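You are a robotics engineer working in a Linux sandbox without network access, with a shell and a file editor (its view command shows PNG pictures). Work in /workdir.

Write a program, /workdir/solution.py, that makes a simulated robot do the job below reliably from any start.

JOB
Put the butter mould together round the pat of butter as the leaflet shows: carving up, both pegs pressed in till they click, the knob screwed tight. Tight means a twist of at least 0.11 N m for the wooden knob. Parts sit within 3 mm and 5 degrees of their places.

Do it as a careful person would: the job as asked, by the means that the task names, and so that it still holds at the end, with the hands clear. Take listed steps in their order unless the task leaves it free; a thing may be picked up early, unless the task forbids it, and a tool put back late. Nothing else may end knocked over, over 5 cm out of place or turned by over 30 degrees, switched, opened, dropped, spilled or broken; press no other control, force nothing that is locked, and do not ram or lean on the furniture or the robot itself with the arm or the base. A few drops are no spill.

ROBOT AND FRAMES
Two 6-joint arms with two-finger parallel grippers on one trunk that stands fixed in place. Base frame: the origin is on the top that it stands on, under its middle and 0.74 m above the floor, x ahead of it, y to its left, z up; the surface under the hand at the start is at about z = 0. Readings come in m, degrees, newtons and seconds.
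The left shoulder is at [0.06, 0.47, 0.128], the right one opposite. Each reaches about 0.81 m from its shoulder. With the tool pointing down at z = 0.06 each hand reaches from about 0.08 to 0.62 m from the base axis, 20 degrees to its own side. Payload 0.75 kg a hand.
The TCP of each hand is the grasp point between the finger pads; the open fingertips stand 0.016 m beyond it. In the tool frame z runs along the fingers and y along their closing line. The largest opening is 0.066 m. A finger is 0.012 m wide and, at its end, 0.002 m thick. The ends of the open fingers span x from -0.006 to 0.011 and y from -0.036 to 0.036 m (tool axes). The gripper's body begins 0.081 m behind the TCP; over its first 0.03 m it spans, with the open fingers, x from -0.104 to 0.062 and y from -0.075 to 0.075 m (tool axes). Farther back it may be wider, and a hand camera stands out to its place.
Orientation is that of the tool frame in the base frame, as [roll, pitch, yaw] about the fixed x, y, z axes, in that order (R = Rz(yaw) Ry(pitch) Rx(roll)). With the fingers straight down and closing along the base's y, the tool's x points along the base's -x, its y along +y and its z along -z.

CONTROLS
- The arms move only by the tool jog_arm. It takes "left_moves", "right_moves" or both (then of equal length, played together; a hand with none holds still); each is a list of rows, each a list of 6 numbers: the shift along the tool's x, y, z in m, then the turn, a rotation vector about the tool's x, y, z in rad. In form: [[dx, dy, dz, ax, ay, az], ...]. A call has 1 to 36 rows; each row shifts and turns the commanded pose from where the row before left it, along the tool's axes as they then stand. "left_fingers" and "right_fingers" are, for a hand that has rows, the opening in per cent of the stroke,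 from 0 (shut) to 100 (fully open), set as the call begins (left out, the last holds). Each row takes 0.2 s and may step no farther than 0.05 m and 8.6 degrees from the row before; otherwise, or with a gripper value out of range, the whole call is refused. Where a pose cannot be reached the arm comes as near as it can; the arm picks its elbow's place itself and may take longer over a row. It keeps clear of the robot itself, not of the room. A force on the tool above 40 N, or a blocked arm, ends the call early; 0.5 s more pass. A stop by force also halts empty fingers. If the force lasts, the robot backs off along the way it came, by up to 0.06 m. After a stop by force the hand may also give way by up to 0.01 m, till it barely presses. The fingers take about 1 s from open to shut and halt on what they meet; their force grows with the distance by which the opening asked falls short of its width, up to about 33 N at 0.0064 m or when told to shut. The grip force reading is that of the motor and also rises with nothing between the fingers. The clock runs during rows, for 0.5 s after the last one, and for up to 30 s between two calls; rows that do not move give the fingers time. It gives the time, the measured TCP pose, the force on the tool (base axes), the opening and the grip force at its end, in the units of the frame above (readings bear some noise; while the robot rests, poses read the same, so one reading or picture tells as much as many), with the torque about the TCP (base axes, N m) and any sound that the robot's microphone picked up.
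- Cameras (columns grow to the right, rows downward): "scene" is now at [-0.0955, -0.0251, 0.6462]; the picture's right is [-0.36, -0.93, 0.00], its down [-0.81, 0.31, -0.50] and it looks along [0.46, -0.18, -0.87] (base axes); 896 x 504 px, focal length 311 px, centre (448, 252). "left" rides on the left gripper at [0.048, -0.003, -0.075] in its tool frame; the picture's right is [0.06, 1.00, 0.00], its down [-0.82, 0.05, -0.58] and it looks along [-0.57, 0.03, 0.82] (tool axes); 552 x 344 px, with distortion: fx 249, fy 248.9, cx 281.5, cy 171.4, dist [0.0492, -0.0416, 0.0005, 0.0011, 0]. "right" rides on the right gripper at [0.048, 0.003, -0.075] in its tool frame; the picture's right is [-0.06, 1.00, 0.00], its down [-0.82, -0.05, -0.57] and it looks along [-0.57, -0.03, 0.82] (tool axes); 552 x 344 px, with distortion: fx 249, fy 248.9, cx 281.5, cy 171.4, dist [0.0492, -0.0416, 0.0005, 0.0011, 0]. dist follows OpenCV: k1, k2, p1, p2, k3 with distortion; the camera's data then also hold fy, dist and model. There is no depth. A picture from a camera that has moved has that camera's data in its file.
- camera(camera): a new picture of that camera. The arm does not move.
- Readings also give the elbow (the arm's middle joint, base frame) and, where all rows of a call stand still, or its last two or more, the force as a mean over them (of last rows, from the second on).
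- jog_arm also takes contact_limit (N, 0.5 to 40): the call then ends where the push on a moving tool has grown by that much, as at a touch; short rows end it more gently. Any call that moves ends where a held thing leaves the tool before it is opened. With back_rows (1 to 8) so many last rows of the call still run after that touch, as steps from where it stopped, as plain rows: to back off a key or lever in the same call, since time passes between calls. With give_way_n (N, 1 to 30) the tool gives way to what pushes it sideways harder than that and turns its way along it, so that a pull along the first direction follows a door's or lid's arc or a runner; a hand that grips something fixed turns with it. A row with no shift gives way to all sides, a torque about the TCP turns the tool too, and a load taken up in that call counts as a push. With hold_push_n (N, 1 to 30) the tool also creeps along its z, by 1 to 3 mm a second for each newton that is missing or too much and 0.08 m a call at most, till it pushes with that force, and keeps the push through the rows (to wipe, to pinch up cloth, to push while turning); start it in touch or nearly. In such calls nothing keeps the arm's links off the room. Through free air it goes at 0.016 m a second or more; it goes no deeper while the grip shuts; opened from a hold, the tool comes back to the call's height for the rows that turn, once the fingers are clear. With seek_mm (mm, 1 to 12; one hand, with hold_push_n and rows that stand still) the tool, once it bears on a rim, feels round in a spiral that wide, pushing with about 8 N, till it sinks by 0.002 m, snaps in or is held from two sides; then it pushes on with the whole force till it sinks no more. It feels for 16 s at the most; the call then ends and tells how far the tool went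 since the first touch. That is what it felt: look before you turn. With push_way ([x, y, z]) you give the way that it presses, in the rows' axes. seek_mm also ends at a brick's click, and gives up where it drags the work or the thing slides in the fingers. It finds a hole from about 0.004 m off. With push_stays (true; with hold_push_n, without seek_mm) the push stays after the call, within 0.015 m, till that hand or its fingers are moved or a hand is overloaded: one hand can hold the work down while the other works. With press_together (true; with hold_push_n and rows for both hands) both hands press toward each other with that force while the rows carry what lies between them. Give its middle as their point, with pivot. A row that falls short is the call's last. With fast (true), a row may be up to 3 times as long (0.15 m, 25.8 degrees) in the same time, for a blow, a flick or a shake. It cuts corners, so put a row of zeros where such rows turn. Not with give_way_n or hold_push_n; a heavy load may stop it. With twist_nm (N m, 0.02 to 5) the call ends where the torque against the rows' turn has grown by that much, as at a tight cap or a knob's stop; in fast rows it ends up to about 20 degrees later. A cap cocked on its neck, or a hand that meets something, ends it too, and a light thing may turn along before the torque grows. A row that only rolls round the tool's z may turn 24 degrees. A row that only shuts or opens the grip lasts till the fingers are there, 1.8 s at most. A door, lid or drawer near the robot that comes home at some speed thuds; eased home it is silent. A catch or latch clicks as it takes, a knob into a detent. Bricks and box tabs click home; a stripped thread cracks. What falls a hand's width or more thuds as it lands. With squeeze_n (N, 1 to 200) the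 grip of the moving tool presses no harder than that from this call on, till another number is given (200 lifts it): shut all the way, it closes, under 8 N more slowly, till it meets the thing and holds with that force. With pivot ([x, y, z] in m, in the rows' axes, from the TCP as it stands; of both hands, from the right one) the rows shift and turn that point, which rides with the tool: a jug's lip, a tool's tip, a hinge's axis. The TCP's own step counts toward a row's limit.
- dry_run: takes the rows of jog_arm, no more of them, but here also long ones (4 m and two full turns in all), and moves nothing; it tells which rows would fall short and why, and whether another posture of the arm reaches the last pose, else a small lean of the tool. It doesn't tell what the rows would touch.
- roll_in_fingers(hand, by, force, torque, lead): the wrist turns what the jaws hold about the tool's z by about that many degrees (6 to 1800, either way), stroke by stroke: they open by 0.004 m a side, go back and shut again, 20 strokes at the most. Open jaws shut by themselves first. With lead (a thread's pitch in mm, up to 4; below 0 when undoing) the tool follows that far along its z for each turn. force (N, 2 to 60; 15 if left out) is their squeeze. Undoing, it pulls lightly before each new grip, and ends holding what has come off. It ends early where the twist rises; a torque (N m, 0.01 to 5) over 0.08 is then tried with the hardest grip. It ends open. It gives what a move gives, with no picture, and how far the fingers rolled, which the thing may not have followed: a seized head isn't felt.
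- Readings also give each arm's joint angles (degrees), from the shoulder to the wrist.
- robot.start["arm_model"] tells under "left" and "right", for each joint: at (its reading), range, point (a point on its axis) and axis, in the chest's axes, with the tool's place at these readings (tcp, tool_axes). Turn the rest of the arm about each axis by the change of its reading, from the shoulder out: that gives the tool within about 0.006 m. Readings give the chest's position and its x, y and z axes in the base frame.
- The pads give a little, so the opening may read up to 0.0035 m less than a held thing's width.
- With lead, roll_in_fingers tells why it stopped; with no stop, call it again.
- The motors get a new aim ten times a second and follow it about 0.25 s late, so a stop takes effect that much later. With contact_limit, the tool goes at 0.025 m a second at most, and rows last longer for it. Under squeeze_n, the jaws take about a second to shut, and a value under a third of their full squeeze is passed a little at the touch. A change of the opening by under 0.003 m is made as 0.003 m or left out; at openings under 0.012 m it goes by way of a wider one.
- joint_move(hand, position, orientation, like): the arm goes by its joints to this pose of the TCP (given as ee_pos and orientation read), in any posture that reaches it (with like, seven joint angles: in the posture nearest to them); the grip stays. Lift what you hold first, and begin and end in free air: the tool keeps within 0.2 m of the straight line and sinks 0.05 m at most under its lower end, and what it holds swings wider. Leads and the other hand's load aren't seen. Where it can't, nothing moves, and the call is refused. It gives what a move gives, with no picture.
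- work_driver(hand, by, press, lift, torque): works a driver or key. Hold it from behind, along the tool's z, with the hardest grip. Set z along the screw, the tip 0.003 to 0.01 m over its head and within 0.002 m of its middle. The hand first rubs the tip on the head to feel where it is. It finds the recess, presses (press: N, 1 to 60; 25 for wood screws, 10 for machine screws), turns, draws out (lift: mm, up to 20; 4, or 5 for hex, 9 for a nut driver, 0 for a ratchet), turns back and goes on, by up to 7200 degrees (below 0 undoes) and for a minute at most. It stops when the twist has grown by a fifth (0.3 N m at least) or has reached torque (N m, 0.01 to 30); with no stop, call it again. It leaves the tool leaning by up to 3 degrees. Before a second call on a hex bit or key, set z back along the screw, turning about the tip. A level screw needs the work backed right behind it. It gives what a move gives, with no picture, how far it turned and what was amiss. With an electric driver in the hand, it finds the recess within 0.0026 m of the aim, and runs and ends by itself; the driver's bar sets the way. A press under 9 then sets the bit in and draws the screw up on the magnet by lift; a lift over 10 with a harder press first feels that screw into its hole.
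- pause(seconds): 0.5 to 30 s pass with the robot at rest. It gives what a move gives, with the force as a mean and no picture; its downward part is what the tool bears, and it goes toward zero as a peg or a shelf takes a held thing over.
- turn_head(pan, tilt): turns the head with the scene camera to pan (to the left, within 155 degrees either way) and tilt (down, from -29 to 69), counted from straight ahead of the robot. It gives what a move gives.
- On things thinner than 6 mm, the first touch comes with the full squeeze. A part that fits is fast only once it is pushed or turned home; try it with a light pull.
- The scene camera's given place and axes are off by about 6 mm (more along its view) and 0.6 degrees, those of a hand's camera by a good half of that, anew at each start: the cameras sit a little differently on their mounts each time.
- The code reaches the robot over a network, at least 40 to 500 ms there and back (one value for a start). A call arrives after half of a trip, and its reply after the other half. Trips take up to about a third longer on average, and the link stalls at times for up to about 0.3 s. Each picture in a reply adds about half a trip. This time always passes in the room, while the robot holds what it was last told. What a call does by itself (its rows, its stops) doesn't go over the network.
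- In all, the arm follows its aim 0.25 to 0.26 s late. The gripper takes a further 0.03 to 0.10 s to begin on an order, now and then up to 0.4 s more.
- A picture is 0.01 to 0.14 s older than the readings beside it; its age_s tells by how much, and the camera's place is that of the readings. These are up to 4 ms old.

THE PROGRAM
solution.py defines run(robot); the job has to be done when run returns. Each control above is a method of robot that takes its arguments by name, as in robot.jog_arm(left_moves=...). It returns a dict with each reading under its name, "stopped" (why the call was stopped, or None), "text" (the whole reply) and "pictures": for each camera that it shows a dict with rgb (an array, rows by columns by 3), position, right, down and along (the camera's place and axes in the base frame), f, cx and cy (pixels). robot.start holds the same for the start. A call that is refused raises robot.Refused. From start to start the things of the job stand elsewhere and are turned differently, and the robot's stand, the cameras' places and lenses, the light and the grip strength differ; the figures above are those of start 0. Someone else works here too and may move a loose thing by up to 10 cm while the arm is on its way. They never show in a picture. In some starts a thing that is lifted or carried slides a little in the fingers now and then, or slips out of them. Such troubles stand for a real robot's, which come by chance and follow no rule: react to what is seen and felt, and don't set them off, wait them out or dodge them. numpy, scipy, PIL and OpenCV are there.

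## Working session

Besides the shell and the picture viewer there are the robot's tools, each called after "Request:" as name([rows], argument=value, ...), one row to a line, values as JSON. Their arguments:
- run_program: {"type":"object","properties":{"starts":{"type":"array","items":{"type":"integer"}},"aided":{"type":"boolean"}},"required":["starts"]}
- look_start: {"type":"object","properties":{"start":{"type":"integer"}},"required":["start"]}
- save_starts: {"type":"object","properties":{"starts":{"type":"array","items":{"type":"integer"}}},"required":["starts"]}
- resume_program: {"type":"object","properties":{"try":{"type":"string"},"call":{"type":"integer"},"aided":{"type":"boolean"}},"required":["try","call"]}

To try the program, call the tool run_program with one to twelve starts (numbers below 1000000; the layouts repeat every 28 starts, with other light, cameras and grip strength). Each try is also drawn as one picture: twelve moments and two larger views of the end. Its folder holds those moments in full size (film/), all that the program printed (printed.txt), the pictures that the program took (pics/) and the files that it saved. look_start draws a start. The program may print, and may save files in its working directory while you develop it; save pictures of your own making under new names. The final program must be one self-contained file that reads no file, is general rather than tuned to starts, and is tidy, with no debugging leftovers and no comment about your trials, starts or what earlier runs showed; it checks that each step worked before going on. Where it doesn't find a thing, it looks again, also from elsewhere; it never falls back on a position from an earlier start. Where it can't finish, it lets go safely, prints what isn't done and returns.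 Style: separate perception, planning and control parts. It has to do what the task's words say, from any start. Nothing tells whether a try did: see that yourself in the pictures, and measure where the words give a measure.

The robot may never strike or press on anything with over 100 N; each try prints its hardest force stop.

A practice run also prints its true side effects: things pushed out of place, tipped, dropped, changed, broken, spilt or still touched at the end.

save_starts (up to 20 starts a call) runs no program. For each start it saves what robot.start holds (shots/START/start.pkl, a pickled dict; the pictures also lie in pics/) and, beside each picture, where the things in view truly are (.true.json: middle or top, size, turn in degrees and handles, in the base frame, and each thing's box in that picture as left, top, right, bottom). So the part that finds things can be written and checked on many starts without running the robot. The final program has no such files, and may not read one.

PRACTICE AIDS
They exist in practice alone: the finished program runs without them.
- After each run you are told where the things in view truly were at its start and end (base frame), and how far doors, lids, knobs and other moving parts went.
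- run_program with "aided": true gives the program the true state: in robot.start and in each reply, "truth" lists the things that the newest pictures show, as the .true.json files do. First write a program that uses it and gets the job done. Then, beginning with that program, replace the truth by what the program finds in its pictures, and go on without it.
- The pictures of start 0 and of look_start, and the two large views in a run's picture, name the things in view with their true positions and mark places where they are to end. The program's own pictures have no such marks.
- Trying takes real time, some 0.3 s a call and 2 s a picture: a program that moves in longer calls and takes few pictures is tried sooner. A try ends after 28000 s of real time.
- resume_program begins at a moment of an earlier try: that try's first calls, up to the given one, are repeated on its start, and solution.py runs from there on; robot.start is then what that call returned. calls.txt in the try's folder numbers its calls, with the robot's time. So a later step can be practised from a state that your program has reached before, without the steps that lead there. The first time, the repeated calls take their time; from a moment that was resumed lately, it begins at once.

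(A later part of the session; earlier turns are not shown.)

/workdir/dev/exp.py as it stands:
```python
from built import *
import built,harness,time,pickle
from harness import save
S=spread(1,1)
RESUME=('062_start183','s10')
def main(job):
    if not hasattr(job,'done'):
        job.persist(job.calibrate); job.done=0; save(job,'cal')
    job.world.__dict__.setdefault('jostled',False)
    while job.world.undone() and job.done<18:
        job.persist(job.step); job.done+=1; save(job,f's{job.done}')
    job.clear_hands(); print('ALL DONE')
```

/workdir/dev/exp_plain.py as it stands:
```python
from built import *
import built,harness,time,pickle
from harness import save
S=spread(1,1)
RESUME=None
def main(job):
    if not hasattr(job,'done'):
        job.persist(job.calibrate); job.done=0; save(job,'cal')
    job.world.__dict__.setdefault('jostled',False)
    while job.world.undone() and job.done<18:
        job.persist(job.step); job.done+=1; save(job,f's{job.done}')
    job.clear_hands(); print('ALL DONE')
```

View /tmp/a.png

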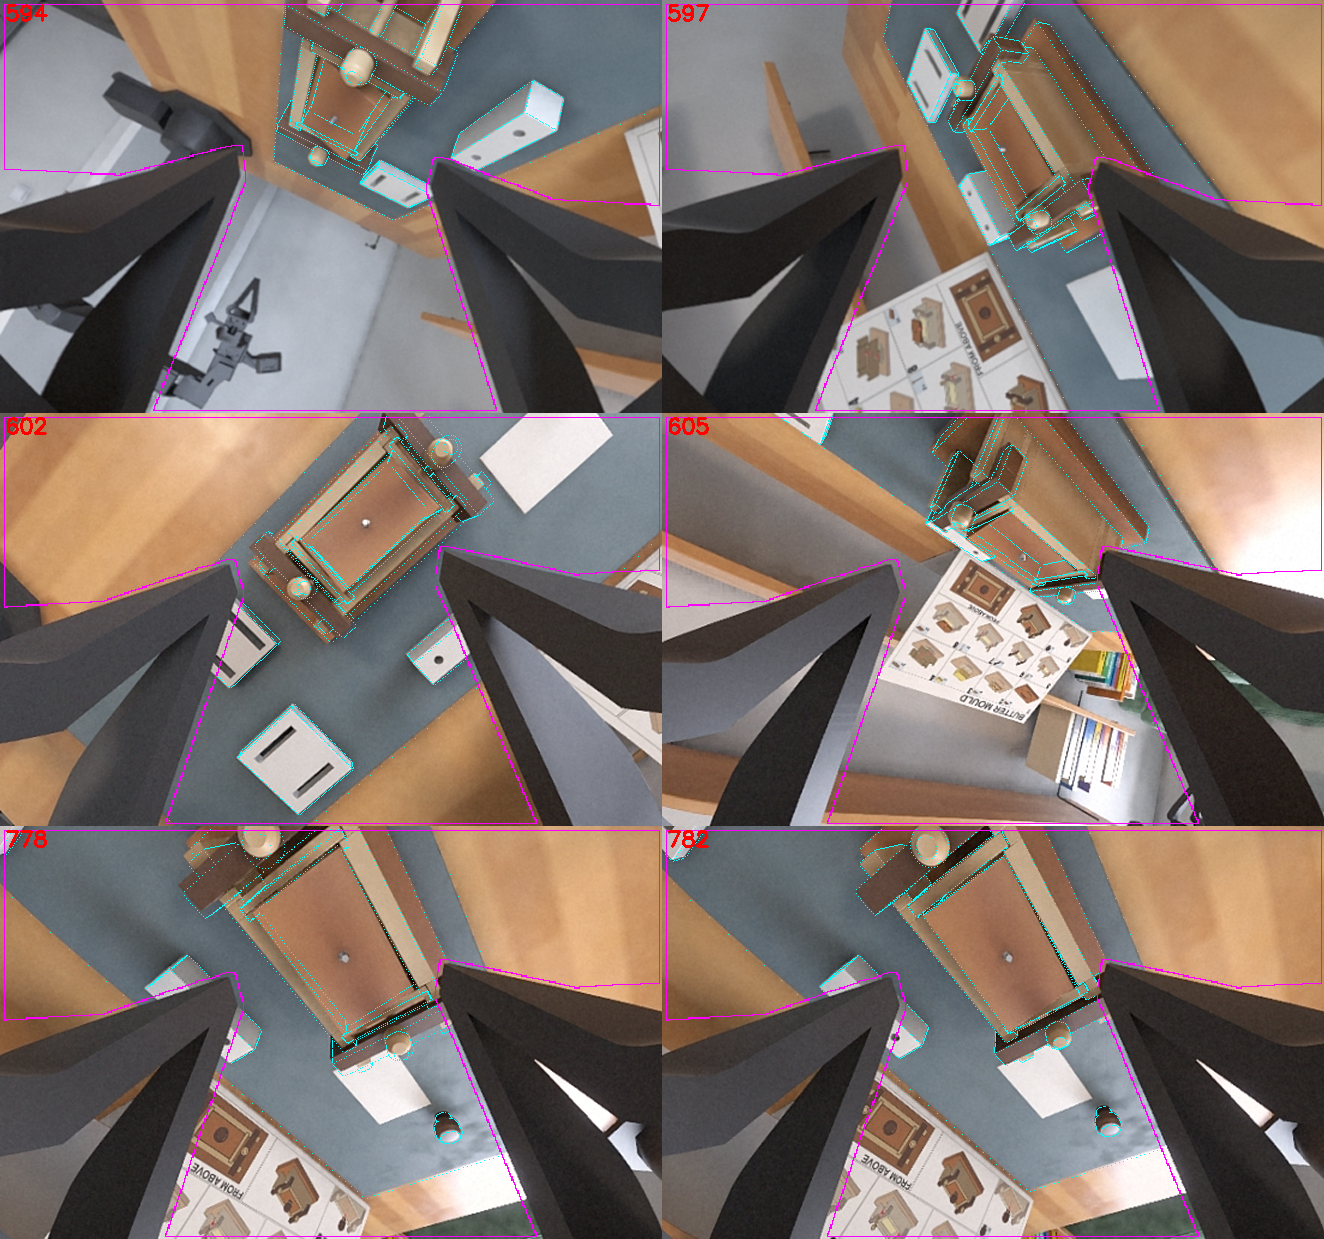

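```bash
cd /workdir; sed -e "s/^RESUME=None/RESUME=('063_start183','last')/" dev/exp_plain.py > dev/exp.py; grep -n '"plate"' src/b_models.py; grep -n "def fit_held" -B32 -A22 src/c_perception.py | head -90; grep -h -B3 "held thing left" runs/0[3-6]*/dbg.txt | grep -v MISHAP | cut -c1-90 | tail -70
```

```text
170:    "plate": Shape([box(-49, 49, -29, 29, -12, 0)]),
188:COLOURS = {"base": RED_WOOD, "plate": RED_WOOD, "butter": (0.52, -1.44, 1.5), "yoke": DARK_WOOD,
199:         "peg": [at(73, 0, 83.5), at(-73, 0, 83.5)], "plate": [at(0, 0, 60)], "knob": [at(0, 0, 94)]}
251-            pull = weighed(slope, sure / (1 + (miss / (0.2 * reach)) ** 2) / (0.4 * reach) ** 2, edge).T
252-            change = np.linalg.solve(pull @ slope + prior, pull @ miss + prior @ difference(pose, expected))
253-            pose = nudged(pose, -change)
254-    say = np.sqrt((slope * np.linalg.solve(slope.T @ slope + prior, slope.T).T).sum(1))
255-    quality = np.average(sure * np.exp(-0.5 * (miss / 0.6) ** 2), weights=say)
256-    return Fit(pose, quality * min(1, 0.3 + picture.warmth(shape, pose[None], others)[0]), len(points), pull @ slope)
257-
258-
259-def best_fit(picture, shape, poses, prior, others=(), blur=1.5, tries=3):
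260-    """Fits the shape, beginning from the most promising of the poses."""
261-    edges = thinned(edges_in_sight(picture, shape, poses[len(poses) // 2], others), 160)
262-    best = Fit(poses[len(poses) // 2])
263-    if len(edges[0]) < 12:
264-        return best
265-    scores = edge_agreement(picture, edges, poses, blur) + 0.5 * picture.warmth(shape, poses, others)
266-    probes = picture.pixels(carry(poses, thinned(edges, 5)[0]))
267-    for _ in range(tries):
268-        top = np.argmax(scores)
269-        fit = fit_edges(picture, shape, poses[top], prior, others)
270-        best = max(best, fit, key=lambda f: f.quality * min(1, 1.3 * f.count / len(edges[0])))
271-        scores[np.linalg.norm(probes - probes[top], axis=-1).mean(1) < 3 * blur] = -1
272-        if best.quality > 0.92 or scores.max() < 0:
273-            break
274-    return best
275-
276-
277-def grip_prior(tool, pose, sigma):
278-    """The information on a held part's pose, from standard deviations at the pads and along the tool's axes."""
279-    at_pads = lever(carry(tool, PADS[None])[0] - pose[:3, 3])
280-    return at_pads.T @ weights(sigma, tool[:3, :3]) @ at_pads
281-
282-
283:def fit_held(picture, shape, tool, grip, slack, others):
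284-    """Fits a part that may have slid by `slack` between the fingers, and swung about their closing line."""
285-    prior, pads, fits = grip_prior(tool, tool @ grip, spread([4, 2, 4], [1, 5, 1])), frame(position=PADS), []
286-    for reach in [3 * MM, slack][:1 + (slack > 3 * MM)]:
287-        step = max(reach / 6, MM)
288-        shifts = pose_grid(np.eye(4), [span(reach, step), span(2 * MM, 2 * MM), span(reach, step)],
289-                           np.outer(span(reach / MM * 1.5 * DEG, step / MM * DEG), Y))
290-        fits.append(best_fit(picture, shape, tool @ pads @ shifts @ inverse(pads) @ grip, prior, others,
291-                             max(1.2, step / MM), 4))
292-        if fits[0].quality > 0.85:
293-            break
294-    return max(fits, key=lambda fit: fit.quality)
295-
296-
297-def fuse(poses, priors, views):
298-    """The poses of some things that best suit their priors and their fits in the pictures of several cameras.
299-
300-    A view holds a fit for each thing, and how far its camera's pose may be off, as seen at the first thing.
301-    """
302-    blocks = np.eye(6 * (len(poses) + len(views))).reshape(-1, 6, 6 * (len(poses) + len(views)))
303-    rows = [(block, np.zeros(6), prior) for block, prior in zip(blocks, priors + [weights(s) for _, s in views])]
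304-    steady = len(rows)
305-    for (fits, _), camera in zip(views, blocks[len(poses):]):
--
141 settle [-0.74 -0.15 -0.66  0.14 -0.15 -0.16]
142 shut 11.2 miss [-0.15  0.74  0.65 -0.15 -0.14  0.16]
144 held 0.83 128 [-0.73 -0.79  0.72 -0.13 -0.16  0.02]
145 EVENT jog_arm stopped in row 6 (right hand): the held thing left the tool; the command
--
102 settle [-0.17 -0.16 -0.15 -0.04 -0.07  0.01]
103 shut 51.6 miss [ 0.16 -0.17  0.14  0.07 -0.04 -0.01]
105 held 0.68 142 [-3.67  0.41  3.37  0.12 -0.85 -0.02]
106 EVENT jog_arm stopped in row 7 (left hand): the held thing left the tool; the commande
--
180 spot side 0.86 172 [-0.04 -0.24 -0.86 -0.7   0.04  0.08]
181 settle [-0.05 -0.31  0.15 -0.18 -0.19 -0.09]
182 shut 11.2 miss [-0.31  0.05 -0.14 -0.19  0.18  0.1 ]
183 EVENT jog_arm stopped in row 7 (right hand): the held thing left the tool; the command
--
556 settle [ 0.2   0.79  0.32 -0.06 -0.12  0.08]
557 shut 57.1 miss [-0.6   0.55 -0.32  0.08 -0.11 -0.08]
559 held 0.94 106 [ 0.16 -0.55 -0.09 -0.48 -0.18  0.  ]
560 EVENT jog_arm stopped in row 11 (left hand): the held thing left the tool; the command
--
61 spot block 0.96 142 [-0.04 -0.07  0.1   0.25 -0.03  0.03]
62 settle [-0.39 -0.21 -0.4   0.05  0.07 -0.2 ]
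63 shut 57.4 miss [-0.4  -0.19  0.4   0.05  0.07  0.2 ]
64 EVENT jog_arm stopped in row 6 (right hand): the held thing left the tool; the commande
--
58 settle [-0.19  0.4  -0.21 -0.01 -0.2  -0.22]
59 shut 57.7 miss [ 0.27 -0.36  0.21 -0.03  0.2   0.22]
61 held 0.85 126 [ 0.05  0.34 -0.25 -0.05  0.19  0.08]
62 EVENT jog_arm stopped in row 13 (left hand): the held thing left the tool; the commande
--
309 spot side 0.9 146 [-0.01 -1.09 -0.38 -0.1   0.27 -0.01]
310 settle [-0.79  0.73 -0.01  0.03 -0.15  0.15]
311 shut 11.2 miss [ 0.73  0.79 -0.01 -0.15 -0.03 -0.14]
312 EVENT jog_arm stopped in row 7 (right hand): the held thing left the tool; the command
--
55 settle [-0.04  0.05 -0.65 -0.06  0.08 -0.05]
56 shut 57.7 miss [ 0.01 -0.06  0.65  0.03 -0.1   0.05]
58 held 0.82 127 [-0.31  0.21  0.48 -0.12 -0.23 -0.03]
59 EVENT jog_arm stopped in row 6 (left hand): the held thing left the tool; the commanded
--
547 settle [-0.32 -0.08 -0.59 -0.2   0.06 -0.03]
548 shut 57.3 miss [-0.32 -0.09  0.59 -0.2   0.05  0.03]
550 held 0.98 107 [ 0.   -0.26 -0.08  0.11  0.03 -0.04]
551 EVENT jog_arm stopped in row 9 (left hand): the held thing left the tool; the commande
--
197 settle [ 1.88 -0.7  -0.04  0.21 -0.24 -0.08]
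198 settle [ 0.48 -0.19  0.46  0.12 -0.23 -0.19]
199 shut 11.2 miss [-0.19 -0.47 -0.46 -0.23 -0.12  0.19]
200 EVENT jog_arm stopped in row 6 (right hand): the held thing left the tool; the command
--
57 settle [-0.38  0.68 -0.92  0.07 -0.16  0.09]
58 shut 57.6 miss [-0.63  0.46  0.92  0.13 -0.12 -0.09]
60 held 0.88 133 [-0.1  -0.37  0.56  0.09 -0.01  0.03]
61 EVENT jog_arm stopped in row 7 (left hand): the held thing left the tool; the commanded
--
188 spot side 0.76 132 [-0.14 -0.33  0.02  0.84 -0.08  0.02]
189 settle [-0.03 -0.39  0.03 -0.12  0.12 -0.26]
190 shut 11.0 miss [-0.39  0.03 -0.03  0.12  0.12  0.26]
191 EVENT jog_arm stopped in row 8 (right hand): the held thing left the tool; the command
--
581 base [ 0.75  1.76 -1.6  -0.08  0.26  0.2 ]
581 grip [ 0.18 -0.11 -0.11  0.05  0.08 -0.1 ]
581 stands [-4.56  0.27 38.04 -4.14  2.47 -0.18]
582 EVENT jog_arm stopped in row 8 (left hand): the held thing left the tool; the commande
--
579 base [1.25 3.99 0.58 0.34 0.25 0.1 ]
579 grip [ 0.12 -0.13 -0.07  0.02  0.03 -0.07]
579 stands [-5.69  1.19 35.15 -4.3   3.   -0.08]
580 EVENT jog_arm stopped in row 6 (left hand): the held thing left the tool; the commande
```

Request:
resume_program(try="063_start183", call=783)

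```text
start 183: the program ran to its end; ended at 4572 s after 1088 calls; force stops 0; side effects: mould knob is still touched; picture: runs/064_start183/film.png
truly, at the start (base frame, m): butter mould base middle [0.31, -0.045, 0.022], turned -90.0 degrees; carved print block middle [0.233, 0.231, 0.018], turned -121.0 degrees; butter pat middle [0.377, 0.155, 0.034], turned -90.0 degrees; grooved side board middle [0.417, -0.28, 0.052], turned -90.0 degrees; grooved side board middle [0.481, -0.281, 0.052], turned -90.0 degrees; end board middle [0.29, -0.206, 0.043], turned -90.0 degrees; end board middle [0.289, -0.254, 0.043], turned -90.0 degrees; clamp yoke middle [0.195, -0.366, 0.023], turned -115.0 degrees; clamp yoke middle [0.169, -0.111, 0.008], turned -48.0 degrees; press plate middle [0.473, 0.119, 0.022], turned 127.0 degrees; locking peg middle [0.461, -0.018, 0.06], turned -90.0 degrees; locking peg middle [0.46, -0.074, 0.06], turned -90.0 degrees; wooden knob middle [0.337, 0.245, 0.028], turned -94.0 degrees; work board middle [0.375, -0.045, 0.024], turned -90.0 degrees; butter mould leaflet middle [0.645, 0.21, 0.133], turned -90.0 degrees
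truly, at the end (base frame, m): butter mould base middle [0.309, -0.044, 0.022], turned -90.0 degrees; butter pat middle [0.306, -0.041, 0.06], turned -90.0 degrees; grooved side board middle [0.273, -0.044, 0.058], turned -90.0 degrees; grooved side board middle [0.345, -0.044, 0.058], turned 90.0 degrees; end board middle [0.309, 0.01, 0.063], turned -90.0 degrees; end board middle [0.309, -0.098, 0.063], turned -90.0 degrees; clamp yoke middle [0.309, -0.117, 0.083], turned -90.0 degrees; clamp yoke middle [0.309, 0.029, 0.083], turned 90.0 degrees; press plate middle [0.292, 0.469, 0.01], turned -176.0 degrees; locking peg middle [0.31, 0.029, 0.068], turned -80.0 degrees; locking peg middle [0.309, -0.117, 0.068], turned -78.0 degrees; wooden knob middle [0.302, -0.023, 0.097], turned -18.0 degrees; work board middle [0.375, -0.045, 0.024], turned -90.0 degrees; butter mould leaflet middle [0.645, 0.21, 0.133], turned -90.0 degrees
Mishap: the fingers did not close on the knob as they should.
Mishap: the fingers did not close on the knob as they should.
Mishap: the knob does not get tight.
Mishap: the knob does not get tight.
Mishap: the knob does not get tight.
Mishap: the knob does not get tight.
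Mishap: the knob does not get tight.
Mishap: the knob does not get tight.
Mishap: the knob does not get tight.
EXC Trouble('too many mishaps') ['persist:2740']
[last call 1871 real 2152]
```

```bash
cd /workdir; grep -vE "anchored|settle|fuse" runs/064_start183/dbg.txt | cut -c1-170 | head -120
```

```text
787 confirm knob 0.89 [-0.56 -0.42 -0.01  0.02  0.05  0.01]
787 ROUTE knob 8.43 left -1.00 True
790 spot knob 0.77 74 [ 0.   -0.81 -1.87  0.37  0.04  0.  ]
793 spot knob 0.67 84 [-0.21 -0.22  0.48 -0.15 -0.11 -0.03]
795 spot knob 0.62 74 [ 0.18 -0.09  0.14 -0.1   0.05 -0.01]
798 shut 30.5 miss [ 0.24 -0.18 -0.81  0.1   0.06 -0.12]
800 held 0.72 57 [ 0.34  0.04 -0.12  0.27  0.13  0.11]
803 held 0.81 58 [-0.04 -0.    0.05  0.06 -0.04  0.02]
804 put down [ 0.39 -0.41 -0.87  0.07 -0.   -0.24]
811 confirm knob 1.24 [ 0.02  0.65 -0.   -0.01  0.01 -0.  ]
811 ROUTE knob 0.14 right -1.00 False
814 spot knob 0.92 73 [ 0.78  0.64  1.24  0.07 -0.03 -0.  ]
817 spot knob 0.86 88 [-0.55  0.43 -0.67 -0.19 -0.05 -0.01]
819 spot knob 0.83 78 [ 0.01 -0.25  0.28 -0.2  -0.04 -0.  ]
822 shut 30.5 miss [-0.52 -0.72  0.48 -0.   -0.06  0.06]
824 held 0.81 60 [-0.1   0.71  0.48  0.46 -0.37 -0.04]
826 watch 20 1.83
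830 fits 0.86/251 0.66/60 0.68/770 0.00/0
830 base [0.01 0.35 0.17 0.25 0.2  0.06]
830 grip [-0.19 -0.03  0.2  -0.31  0.17 -0.01]
830 stands [ 0.44  0.03 21.85 -0.12 -0.39 -0.24]
833 fits 0.84/241 0.78/57 0.71/713 0.00/0
833 base [-0.22  1.39  0.34  0.1   0.03  0.02]
833 grip [ 0.26  0.03 -0.34  0.07 -0.14 -0.  ]
833 stands [  1.03   0.59  11.23  -0.53  -0.13 139.95]
838 lifted [  -0.67   -0.06   13.07    0.37   -0.1  -140.24]
840 risen -0.15 0.21
849 spot knob 0.48 88 [ 1.26 -3.75 -3.17  0.89  0.76  0.47]
852 spot knob 0.35 96 [ 1.73 -6.4   1.78  0.32 -0.45 -0.19]
854 spot knob 0.4 79 [-0.89 -4.51  2.11 -0.15 -1.2  -0.25]
860 shut 0.0 miss [-0.29  0.62  0.12  0.15 -0.15 99.23]
861 MISHAP the fingers did not close on the knob as they should
867 spot knob 0.47 72 [-1.32  8.81 -3.89  1.06  0.63 -1.5 ]
870 spot knob 0.33 91 [ 1.98 -1.09 -4.27 -0.03 -0.23 -0.44]
872 spot knob 0.33 77 [ 0.08 -0.42 -0.54 -0.19 -0.62 -0.37]
876 shut 0.3 miss [ -0.07  -0.29   0.5    0.15   0.14 101.58]
877 MISHAP the fingers did not close on the knob as they should
883 spot knob 0.43 70 [-4.78 17.04  0.33  0.36  0.17  0.2 ]
886 spot knob 0.62 82 [-4.21  7.66 -5.82  0.74  2.27  1.09]
888 spot knob 0.49 77 [ 0.17  0.96 -2.43 -0.47  0.67  0.76]
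894 shut 30.5 miss [  0.41  -0.18  -1.43  -0.    -0.01 100.61]
894 stroke 0 False -39.39 0.0 30.5 [ 0.41 -0.24 -1.4 ]
902 shut 31.0 miss [ -0.21  -1.09   1.21  -0.27   0.05 100.42]
902 stroke 1 False 140.2 0.0 31.0 [ 1.16 -0.26  1.04]
910 shut 30.5 miss [ -0.35  -0.6    3.52  -0.18   0.13 100.61]
910 stroke 2 False 140.2 0.0 30.5 [ 0.39 -0.17  3.48]
918 shut 30.7 miss [ -0.19  -0.22   3.59  -0.27   0.05 100.42]
918 stroke 3 False 140.4 0.0 30.7 [0.27 0.24 3.65]
926 shut 30.7 miss [  0.21  -0.46   3.96  -0.59   0.02 100.43]
926 stroke 4 False 140.4 0.0 30.7 [ 0.38 -0.28  3.86]
934 shut 30.5 miss [  0.73  -1.04   4.05  -0.68   0.09 100.44]
934 stroke 5 False 140.3 0.0 30.5 [ 1.24 -0.34  3.95]
942 shut 30.7 miss [  0.16  -0.66   3.57  -0.49  -0.06 100.53]
942 stroke 6 False 140.4 0.0 30.7 [ 0.55 -0.42  3.47]
950 shut 30.5 miss [  0.39  -0.49   3.76  -0.34  -0.03 100.42]
950 stroke 7 False 140.5 0.0 30.5 [ 0.54 -0.18  3.77]
958 shut 30.5 miss [ 0.55 -0.81  3.86 -0.47  0.06 99.92]
958 stroke 8 False 140.5 0.0 30.5 [ 0.95 -0.28  3.86]
966 shut 30.7 miss [-0.03 -0.62  3.88 -0.4  -0.   99.72]
966 stroke 9 False 140.9 0.0 30.7 [-0.49 -0.14  2.69]
974 shut 31.0 miss [ 0.34 -0.43  2.35 -0.57 -0.01 99.63]
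974 stroke 10 False 140.9 0.0 31.0 [-0.45  0.32  1.85]
982 shut 30.5 miss [ 0.53 -0.3   4.05 -0.4   0.   99.72]
982 stroke 11 False 141.2 0.0 30.5 [0.72 0.29 3.61]
990 shut 30.7 miss [-0.04 -0.91  4.5  -0.44  0.18 99.42]
990 stroke 12 False 140.99 0.0 30.7 [ 0.23 -0.51  2.98]
998 shut 30.5 miss [ 0.56 -0.28  4.65 -0.43  0.02 99.32]
998 stroke 13 False 141.11 0.0 30.5 [0.76 0.11 4.53]
1006 shut 30.7 miss [ 0.11 -0.61  4.68 -0.42  0.01 99.42]
1006 stroke 14 False 141.29 0.0 30.7 [ 0.48 -0.41  4.68]
1014 shut 30.5 miss [-0.19 -0.83  3.11 -0.36  0.11 99.32]
1014 stroke 15 False 140.99 0.0 30.5 [ 0.2  -0.3   2.67]
1018 MISHAP the knob does not get tight
1026 spot knob 0.84 72 [-0.61  2.33 -5.24 -0.3  -0.26 -3.64]
1029 spot knob 0.81 81 [-0.13  0.61 -0.65 -2.19 -1.45 -0.29]
1031 spot knob 0.8 77 [-0.01 -0.17  0.38 -0.6  -0.64 -0.13]
1037 shut 30.7 miss [ 0.27  0.35 -1.77 -0.1   0.15 88.47]
1037 stroke 0 False -51.66 0.0 30.7 [-0.09 -0.36 -1.76]
1045 shut 30.5 miss [ 0.25  0.08 -0.67  0.21  0.   88.17]
1045 stroke 1 False 140.23 0.0 30.5 [-0.87  0.42  0.65]
1053 shut 30.5 miss [ 0.38  0.71  2.03  0.16 -0.1  88.16]
1053 stroke 2 False 140.14 0.0 30.5 [ 0.26 -0.35  2.13]
1061 shut 30.2 miss [ 0.15 -0.08  1.33  0.21 -0.01 87.96]
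1061 stroke 3 False 140.54 0.0 30.2 [0.31 0.39 1.21]
1069 shut 30.5 miss [-0.34  0.24  2.51  0.3   0.2  88.16]
1069 stroke 4 False 140.64 0.0 30.5 [0.29 0.01 2.51]
1077 shut 30.7 miss [-0.26 -0.23  3.23  0.32 -0.06 87.86]
1077 stroke 5 False 140.64 0.0 30.7 [0.11 0.33 3.13]
1085 shut 30.5 miss [ 0.35 -0.08  2.43  0.22 -0.01 87.76]
1085 stroke 6 False 140.64 0.0 30.5 [-0.34 -0.11  2.43]
1093 shut 30.7 miss [ 0.66  0.12  3.53  0.22 -0.02 87.45]
1093 stroke 7 False 140.54 0.0 30.7 [0.34 0.14 2.71]
1101 shut 30.5 miss [ 0.45  0.01  1.63  0.32 -0.06 87.86]
1101 stroke 8 False 140.75 0.0 30.5 [-0.63  0.42  1.64]
1109 shut 30.7 miss [-0.64  0.45  1.41  0.47 -0.01 87.56]
1109 stroke 9 False 140.84 0.0 30.7 [-0.61 -0.03  1.64]
1117 shut 30.5 miss [-0.63  0.55  2.2   0.52  0.09 87.56]
1117 stroke 10 False 140.94 0.0 30.5 [0.74 0.04 2.11]
1125 shut 30.5 miss [ 0.65 -0.08  3.23  0.22 -0.03 87.36]
1125 stroke 11 False 141.24 0.0 30.5 [0.78 0.17 2.9 ]
1133 shut 30.5 miss [ 0.16  0.23  3.32  0.28  0.07 87.06]
1133 stroke 12 False 141.04 0.0 30.5 [-0.01 -0.28  3.22]
1141 shut 30.5 miss [ 0.15  0.13  2.83  0.33 -0.08 87.16]
1141 stroke 13 False 141.25 0.0 30.5 [-0.05 -0.21  3.43]
1149 shut 30.7 miss [ 0.05  0.15  3.03  0.42 -0.12 87.46]
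1149 stroke 14 False 141.24 0.0 30.7 [-0.01 -0.07  3.03]
1157 shut 30.5 miss [ 0.42 -0.88  2.34  0.23 -0.03 87.36]
1157 stroke 15 False 141.16 0.0 30.5 [-0.55  0.69  2.52]
1161 MISHAP the knob does not get tight
1169 spot knob 0.81 73 [-1.54 -2.   -0.78  1.11  0.43  0.29]
1172 spot knob 0.77 84 [ 0.88  0.73 -2.02 -1.36 -0.   -0.09]
1174 spot knob 0.67 77 [-0.13  0.03  0.32  0.03 -0.03  0.01]
1180 shut 30.7 miss [  -0.44    0.06   -2.36    0.16   -0.06 -178.08]
1180 stroke 0 False 41.71 0.0 30.7 [-0.44  0.22 -1.64]
1188 shut 30.5 miss [  -0.8     0.33   -0.19   -0.17    0.04 -178.28]
1188 stroke 1 False 140.22 0.0 30.5 [ 1.11  0.38 -0.1 ]
1196 shut 30.7 miss [  -0.78    1.16    1.41   -0.24    0.35 -178.48]
1196 stroke 2 False 140.33 0.0 30.7 [ 1.01 -0.26  1.21]
1204 shut 30.5 miss [   0.02   -0.89    0.03   -0.02    0.07 -178.18]
1204 stroke 3 False 140.33 0.0 30.5 [-1.57  0.83 -1.05]
```

View /workdir/runs/064_start183/film.png

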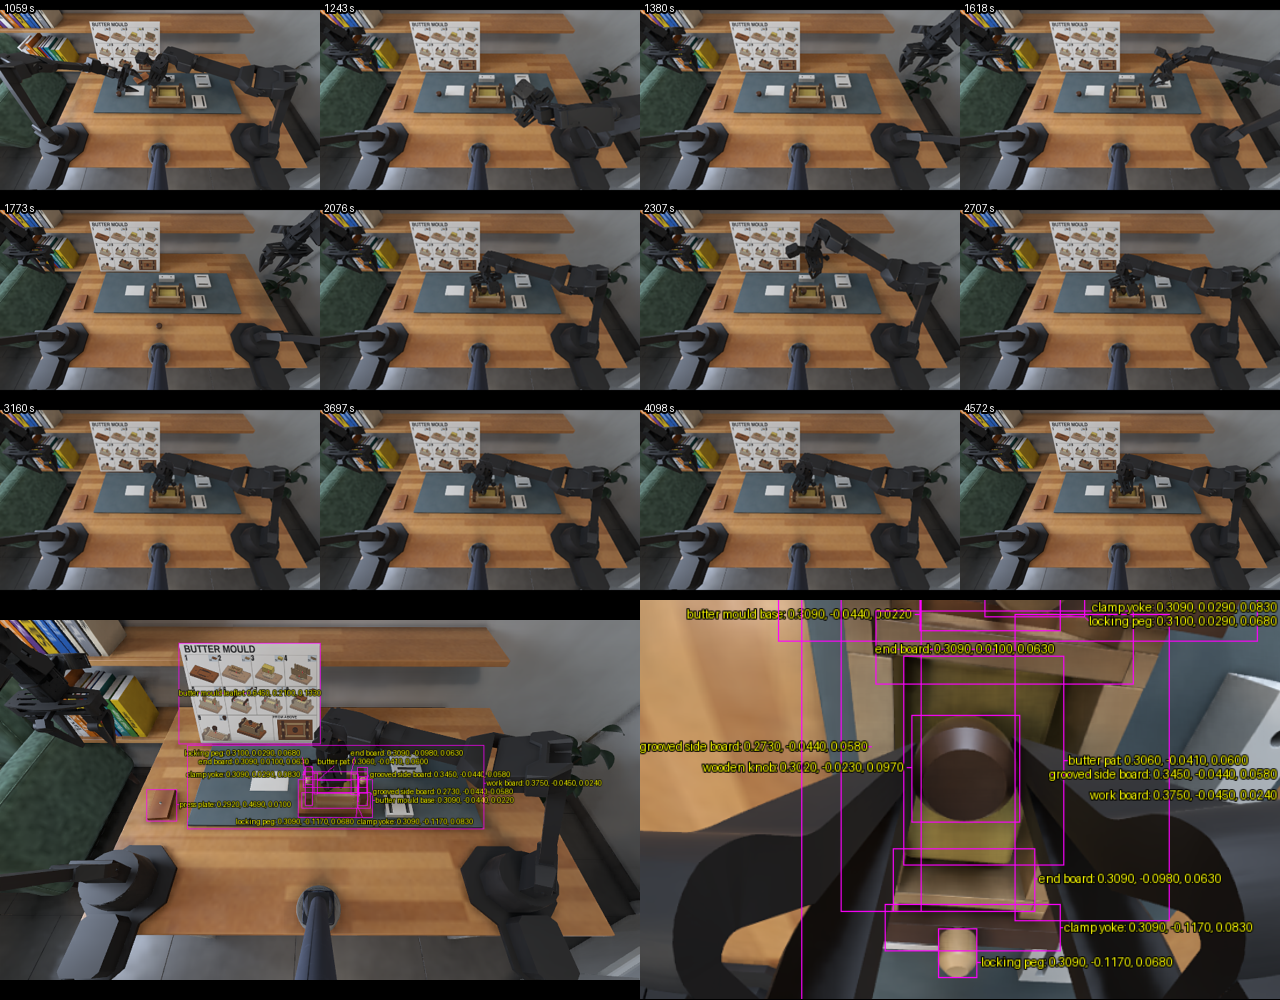

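```bash
cd /workdir; sed -n 336,384p src/c_perception.py; sed -n 128,195p src/b_models.py; sed -n 208,251p src/b_models.py; cat runs/05[89]*/dbg.txt runs/06[02]*/dbg.txt | grep -E "SEATED plate|risen" | awk '{printf "%s ", ($2=="risen")? "r:" $3 "/" $4 : "z:" $(NF)}'; echo; cat runs/05[89]*/dbg.txt runs/06[02]*/dbg.txt | grep "stroke" | awk '{print $3,$4}' | sort -n | uniq -c | tr '\n' ';'
```

```text
    lift, roll, pitch = linprog([1, 0, 0], -np.c_[np.ones(len(arm)), arm[:, 1], -arm[:, 0]],
                                points[:, 2] - ground_height(points, board),
                                bounds=[(None, None), (-0.3, 0.3), (-0.3, 0.3)]).x
    tilt = turn([roll, pitch, 0])
    return frame(tilt @ pose[:3, :3], middle + Z * lift + tilt @ (pose[:3, 3] - middle))


def rests_near(shape, pose, board):
    """The resting poses that a slightly wrong idea of the board's edge leaves open."""
    found = []
    for shift in [(0, 0, 0), *itertools.product((0.012, -0.012), (0.012, -0.012), [0])]:
        rest = resting(shape, pose, shifted(board, shift))
        new = all(apart(rest, other)[0] > 4 * MM or apart(rest, other)[1] > 4 * DEG for other in found)
        if new and apart(rest, pose)[1] < 0.29:
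            found.append(rest)
    return found or [pose]


def room_from(points, things):
    """How far each point is from the nearest of the things."""
    return np.min([box_distance(carry(inverse(pose), points), shape.boxes) for shape, pose in things], 0)


class Survey:
    """Finds the work board and the loose parts in a picture of the scene camera."""

    def __init__(self, picture):
        self.picture = picture
        logs = np.log(picture.light + 0.002)
        patch = np.array(list(itertools.product(span(0.1, 0.005) + 0.35, span(0.3, 0.005), [BOARD_TOP])))
        seen = picture.sample(logs, picture.pixels(patch)[picture.shows(picture.pixels(patch))])
        blue = seen[:, 2] - seen[:, 0]
        logs -= np.median(seen[blue >= np.percentile(blue, 70)], 0)
        self.tones = np.dstack([logs[..., 0] - logs[..., 1], logs[..., 2] - logs[..., 1], logs[..., 1]])

    def likeness(self, kind, others):
        """How much each pixel that shows none of the other things has the colour of this kind of part."""
        likeness = np.exp(-0.5 * (((self.tones - COLOURS[kind]) / [0.2, 0.22, 0.8]) ** 2).sum(2))
        for shape, pose in others:
            if shape is not SHAPES["board"]:
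                likeness *= 1 - self.picture.silhouette(shape, pose)
        return likeness.astype(np.float32)

    def board(self):
        poses = pose_grid(at(350, 0, 12), (span(0.1, 0.005), span(0.2, 0.005), [0]),
                          Z * span(6 * DEG, 1 * DEG)[:, None])
        return best_fit(self.picture, SHAPES["board"], poses, weights(spread([20, 20, 10], [1, 1, 5])))

    def merit(self, shape, pose, likeness, others):


class Group(Solid):
    """Shapes that stand square to one another, as one shape."""

    def __init__(self, members):
        self.members = members
        super().__init__([np.sort(carry(pose, b), axis=0) for shape, pose in members for b in shape.boxes])
        self.core = np.concatenate([carry(pose, shape.core) for shape, pose in members])

    def outline(self, eye):
        pieces = []
        for k, (shape, pose) in enumerate(self.members):
            points, tangents, edge = shape.outline(carry(inverse(pose), eye[None])[0])
            pieces.append((carry(pose, points), tangents @ pose[:3, :3].T, np.where(edge < 0, edge, edge + 1000 * k)))
        points, tangents, edge = map(np.concatenate, zip(*pieces))
        seen = ~behind(points, eye, self.boxes)
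        return points[seen], tangents[seen], edge[seen]


def both_ends(*boxes):
    return [b for one in boxes for b in (one, np.sort(one * [-1, 1, 1], axis=0))]


def both_sides(*boxes):
    return [b for one in boxes for b in (one, np.sort(one * [1, -1, 1], axis=0))]


BOARD_TOP, BASE_TOP = 12 * MM, 32 * MM
SHAPES = {
    "base": Shape([box(-105, 105, -60, 60, -20, 0)],
                  [box(-49.9, 49.9, -29.9, 29.9, -4, 1)] + both_sides(box(-30.4, 30.4, 31.6, 40.4, -12, 1)),
                  circles=[(73, 0, 0, 4.3), (-73, 0, 0, 4.3)]),
    "block": Shape([box(-49.5, 49.5, -29.5, 29.5, -12, 0)], circles=[(0, 0, 0, 5.2)],
                   marks=[[(-41, y, 0), (41, y, 0)] for y in (-23.9, 23.9)]
                   + [[(x, -20, 0), (x, 20, 0)] for x in (-44.4, 44.4)]),
    "butter": Shape([box(-47, 47, -27, 27, -40, 0)], rounding=4.2),
    "side": Shape([box(-90, 90, -6, 6, -62, 0), box(-30, 30, -4, 4, -72, -62)],
                  both_ends(box(49.6, 58.6, 1, 7, -63, 1), box(64.6, 81.5, -7, 7, -8, 1))),
    "end": Shape([box(-4, 4, -34.5, 34.5, -62, 0)]),
    "yoke": Shape([box(-8, 8, -53, 53, -34, 0)], [box(-9, 9, -43, 43, -35, -14)], circles=[(0, 0, 0, 4.6)]),
    "peg": Shape(profile=[(5, 0), (9, -4), (9, -15), (4, -15), (4, -92.5), (3.4, -94.6), (2, -96), (0.1, -96.5)]),
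    "plate": Shape([box(-49, 49, -29, 29, -12, 0)]),
    "knob": Shape(profile=[(12, 0), (16, -5), (15.1, -17.7), (10.2, -23), (9.8, -32)]),
    "board": Shape([box(-155, 155, -420, 420, -12, 0), box(23, 127, -280, -190, 0, 14),
                    box(-127, -43, -223, -147, 0, 16), box(69, 101, -50, 50, 0, 34.5)]),
}

# What else is in the way: the leaflet (in the work board's frame), the table, the camera's pole and the arms' feet.
LEAFLET = Solid([box(0, 20, -235, 235, 0, 300)]), at(165, 272, -12) @ frame(turn(Y * 28 * DEG))
TABLE = Solid([box(-500, 1200, -1200, 1200, -500, 0)]), np.eye(4)
STANDS = Solid([box(-52, 52, -25, 25, 0, 50), box(-46, 46, -42, 42, 0, 50), box(-29, 29, -51, 51, 0, 50),
                box(-60, 39, -36, 36, 0, 150), box(-90, 22, -25, 25, 0, 400)]
               + both_sides(box(-150, 110, 365, 575, 0, 22), box(0, 170, 420, 530, 0, 22),
                            box(-20, 140, 392, 548, 0, 170))), np.eye(4)

FOREARM = Solid([box(-30, 330, -35, 35, -35, 35)])

# Log red over green, log blue over green and log green, each against the work board's.
RED_WOOD, PALE_WOOD, DARK_WOOD = (1.35, -1.16, -0.3), (0.69, -0.69, 1.1), (1.1, -0.7, -1.4)
COLOURS = {"base": RED_WOOD, "plate": RED_WOOD, "butter": (0.52, -1.44, 1.5), "yoke": DARK_WOOD,
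           "knob": DARK_WOOD, "block": PALE_WOOD, "side": PALE_WOOD, "end": PALE_WOOD, "peg": PALE_WOOD}

# Where the racks hold their parts, in the work board's frame.
RACKED = {"side": [at(43, -235, 76, -90), at(107, -235, 76, -90)],
          "end": [at(-85, -161, 62, -90), at(-85, -209, 62, -90)],
          "peg": [at(85, 28, 96.5), at(85, -28, 96.5)]}

LYING = {"yoke": [EYE, ON_X_FACE], "side": [ON_Y_FACE, ON_Y_FACE.T], "end": [ON_X_FACE], "peg": [ON_X_FACE]}

# The room that a lost part may take up round the spot where it is sought, and the work board in tiles.
SOMEWHERE = Solid([box(-110, 110, -110, 110, -40, 75)])
TILES = Solid([box(x - 15, x + 15, y - 16, y + 16, -1, 0) for x in span(135, 27) for y in span(400, 25)])

FULL_OPENING = 0.066

# The edges of a finger that its camera sees, from the finger's inner face.
FINGER_TIP, FINGER_HEEL = np.array([9.13, 0.23, 17.19]) * MM, np.array([-0.82, -0.25, 15.99]) * MM
FINGER_INNER, FINGER_OUTER = np.array([-21.35, 5.53, -40]) * MM, np.array([15.18, 15.58, -15]) * MM
FINGER_END, PADS = np.array([4, 0, 16.5]) * MM, np.array([4, 0, 11.5]) * MM


def on_finger(points, side, opening):
    return points * [1, side, 1] + Y * side * opening / 2


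def finger_shape(opening):
    lines = [(FINGER_TIP, FINGER_HEEL), (FINGER_HEEL, FINGER_INNER), (FINGER_TIP, FINGER_OUTER)]
    return Shape([box(-1, 1, -1, 1, -301, -300)],
                 lines=[on_finger(np.array(line), side, opening) / MM for line in lines for side in (1, -1)])


@functools.lru_cache(None)
def hand_model(opening):
    """The hand as a shape, and points on it with the room that each of them needs."""
    levels = np.array([17, 14, 10, 5, 0, -8, -18, -30, -42, -56, -74.0])
    back = np.interp(-levels, [-17, 42, 56, 74], [-1, -33, -33, -22])
    front = np.interp(-levels, [-17, 42, 56, 74], [9.5, 26, 26, 22])
    inner = opening / MM / 2 + np.interp(-levels, [-10, 42], [0, 4])
    outer = opening / MM / 2 + np.interp(-levels, [-17, 42], [2, 29])
    finger = np.array([(x, side * y, z) for z, x0, x1, y0, y1 in zip(levels, back, front, inner, outer)
                       for x in np.linspace(x0, x1, 5) for y in (y0, y1) for side in (1, -1)]) * MM
    body = [box(-28, 28, -76, 76, -106, -74), box(35, 63, -13, 13, -88, -62),
            box(-110, -28, -23, 23, -137, -82), box(-35, 35, -38, 38, -225, -106)]
    points = np.concatenate([finger] + [box_points(b, 14 * MM) for b in body])
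    slabs = both_sides(*[box(back[k + 1], front[k + 1], inner[k], outer[k + 1], levels[k + 1], levels[k])
                         for k in range(len(levels) - 1)])
    return Solid(np.array(slabs + body)), points, np.interp(-points[:, 2], [-0.005, 0.07], [0, 0.007])


def hand_at(tool, opening):
    return hand_model(round(opening, 3))[0], tool
z:3.39] r:0.19/0.49 z:2.79] r:0.33/0.28 z:2.69] r:0.12/0.08 z:4.88] r:0.39/0.0 z:1.74] r:0.31/0.76 z:3.77] r:0.13/-0.21 z:5.01] r:0.02/0.01 r:0.18/0.25 z:2.79] r:0.19/-0.17 z:3.64] r:0.09/0.84 z:3.26] r:0.36/0.44 z:2.68] r:0.11/0.17 z:6.32] r:0.25/0.4 z:4.57] r:0.24/0.47 z:2.91] r:0.22/0.26 z:6.87] r:0.18/0.27 z:3.58] r:0.23/0.63 z:5.24] r:0.31/0.28 z:3.41] r:0.15/0.19 z:2.93] r:0.37/-0.09 z:4.54] r:0.18/0.36 z:1.87] r:0.13/0.28 z:3.28] r:0.31/-0.03 z:4.41] r:0.21/0.52 z:2.48] r:0.42/0.25 z:] r:0.17/0.39 z:3.17] r:0.23/0.32 z:4.57] r:0.42/0.83 z:4.01] r:0.31/0.27 z:4.55] r:0.28/0.42 z:3.08] r:0.31/0.01 z:2.72] r:0.09/0.12 z:1.88] r:0.14/0.16 z:5.15] r:0.4/0.5 z:4.09] r:0.01/-0.14 r:0.3/0.41 z:2.92] r:0.3/0.29 z:4.07] r:0.11/-0.04 z:3.53] r:0.08/0.13 z:2.72] r:0.29/0.47 z:2.37] r:0.13/0.18 z:2.92] r:0.07/-0.07 r:0.07/0.26 z:6.03] r:0.17/0.62 z:2.78] r:0.13/0.06 z:2.61] r:0.36/-0.03 z:5.03] r:0.34/0.49 z:6.22] r:0.43/0.35 z:2.72] r:0.34/0.02 z:3.05] r:0.14/0.24 
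     47 0 False;     47 1 False;     47 2 False;     47 3 False;     47 4 False;     47 5 False;     47 6 False;     47 7 True;
```

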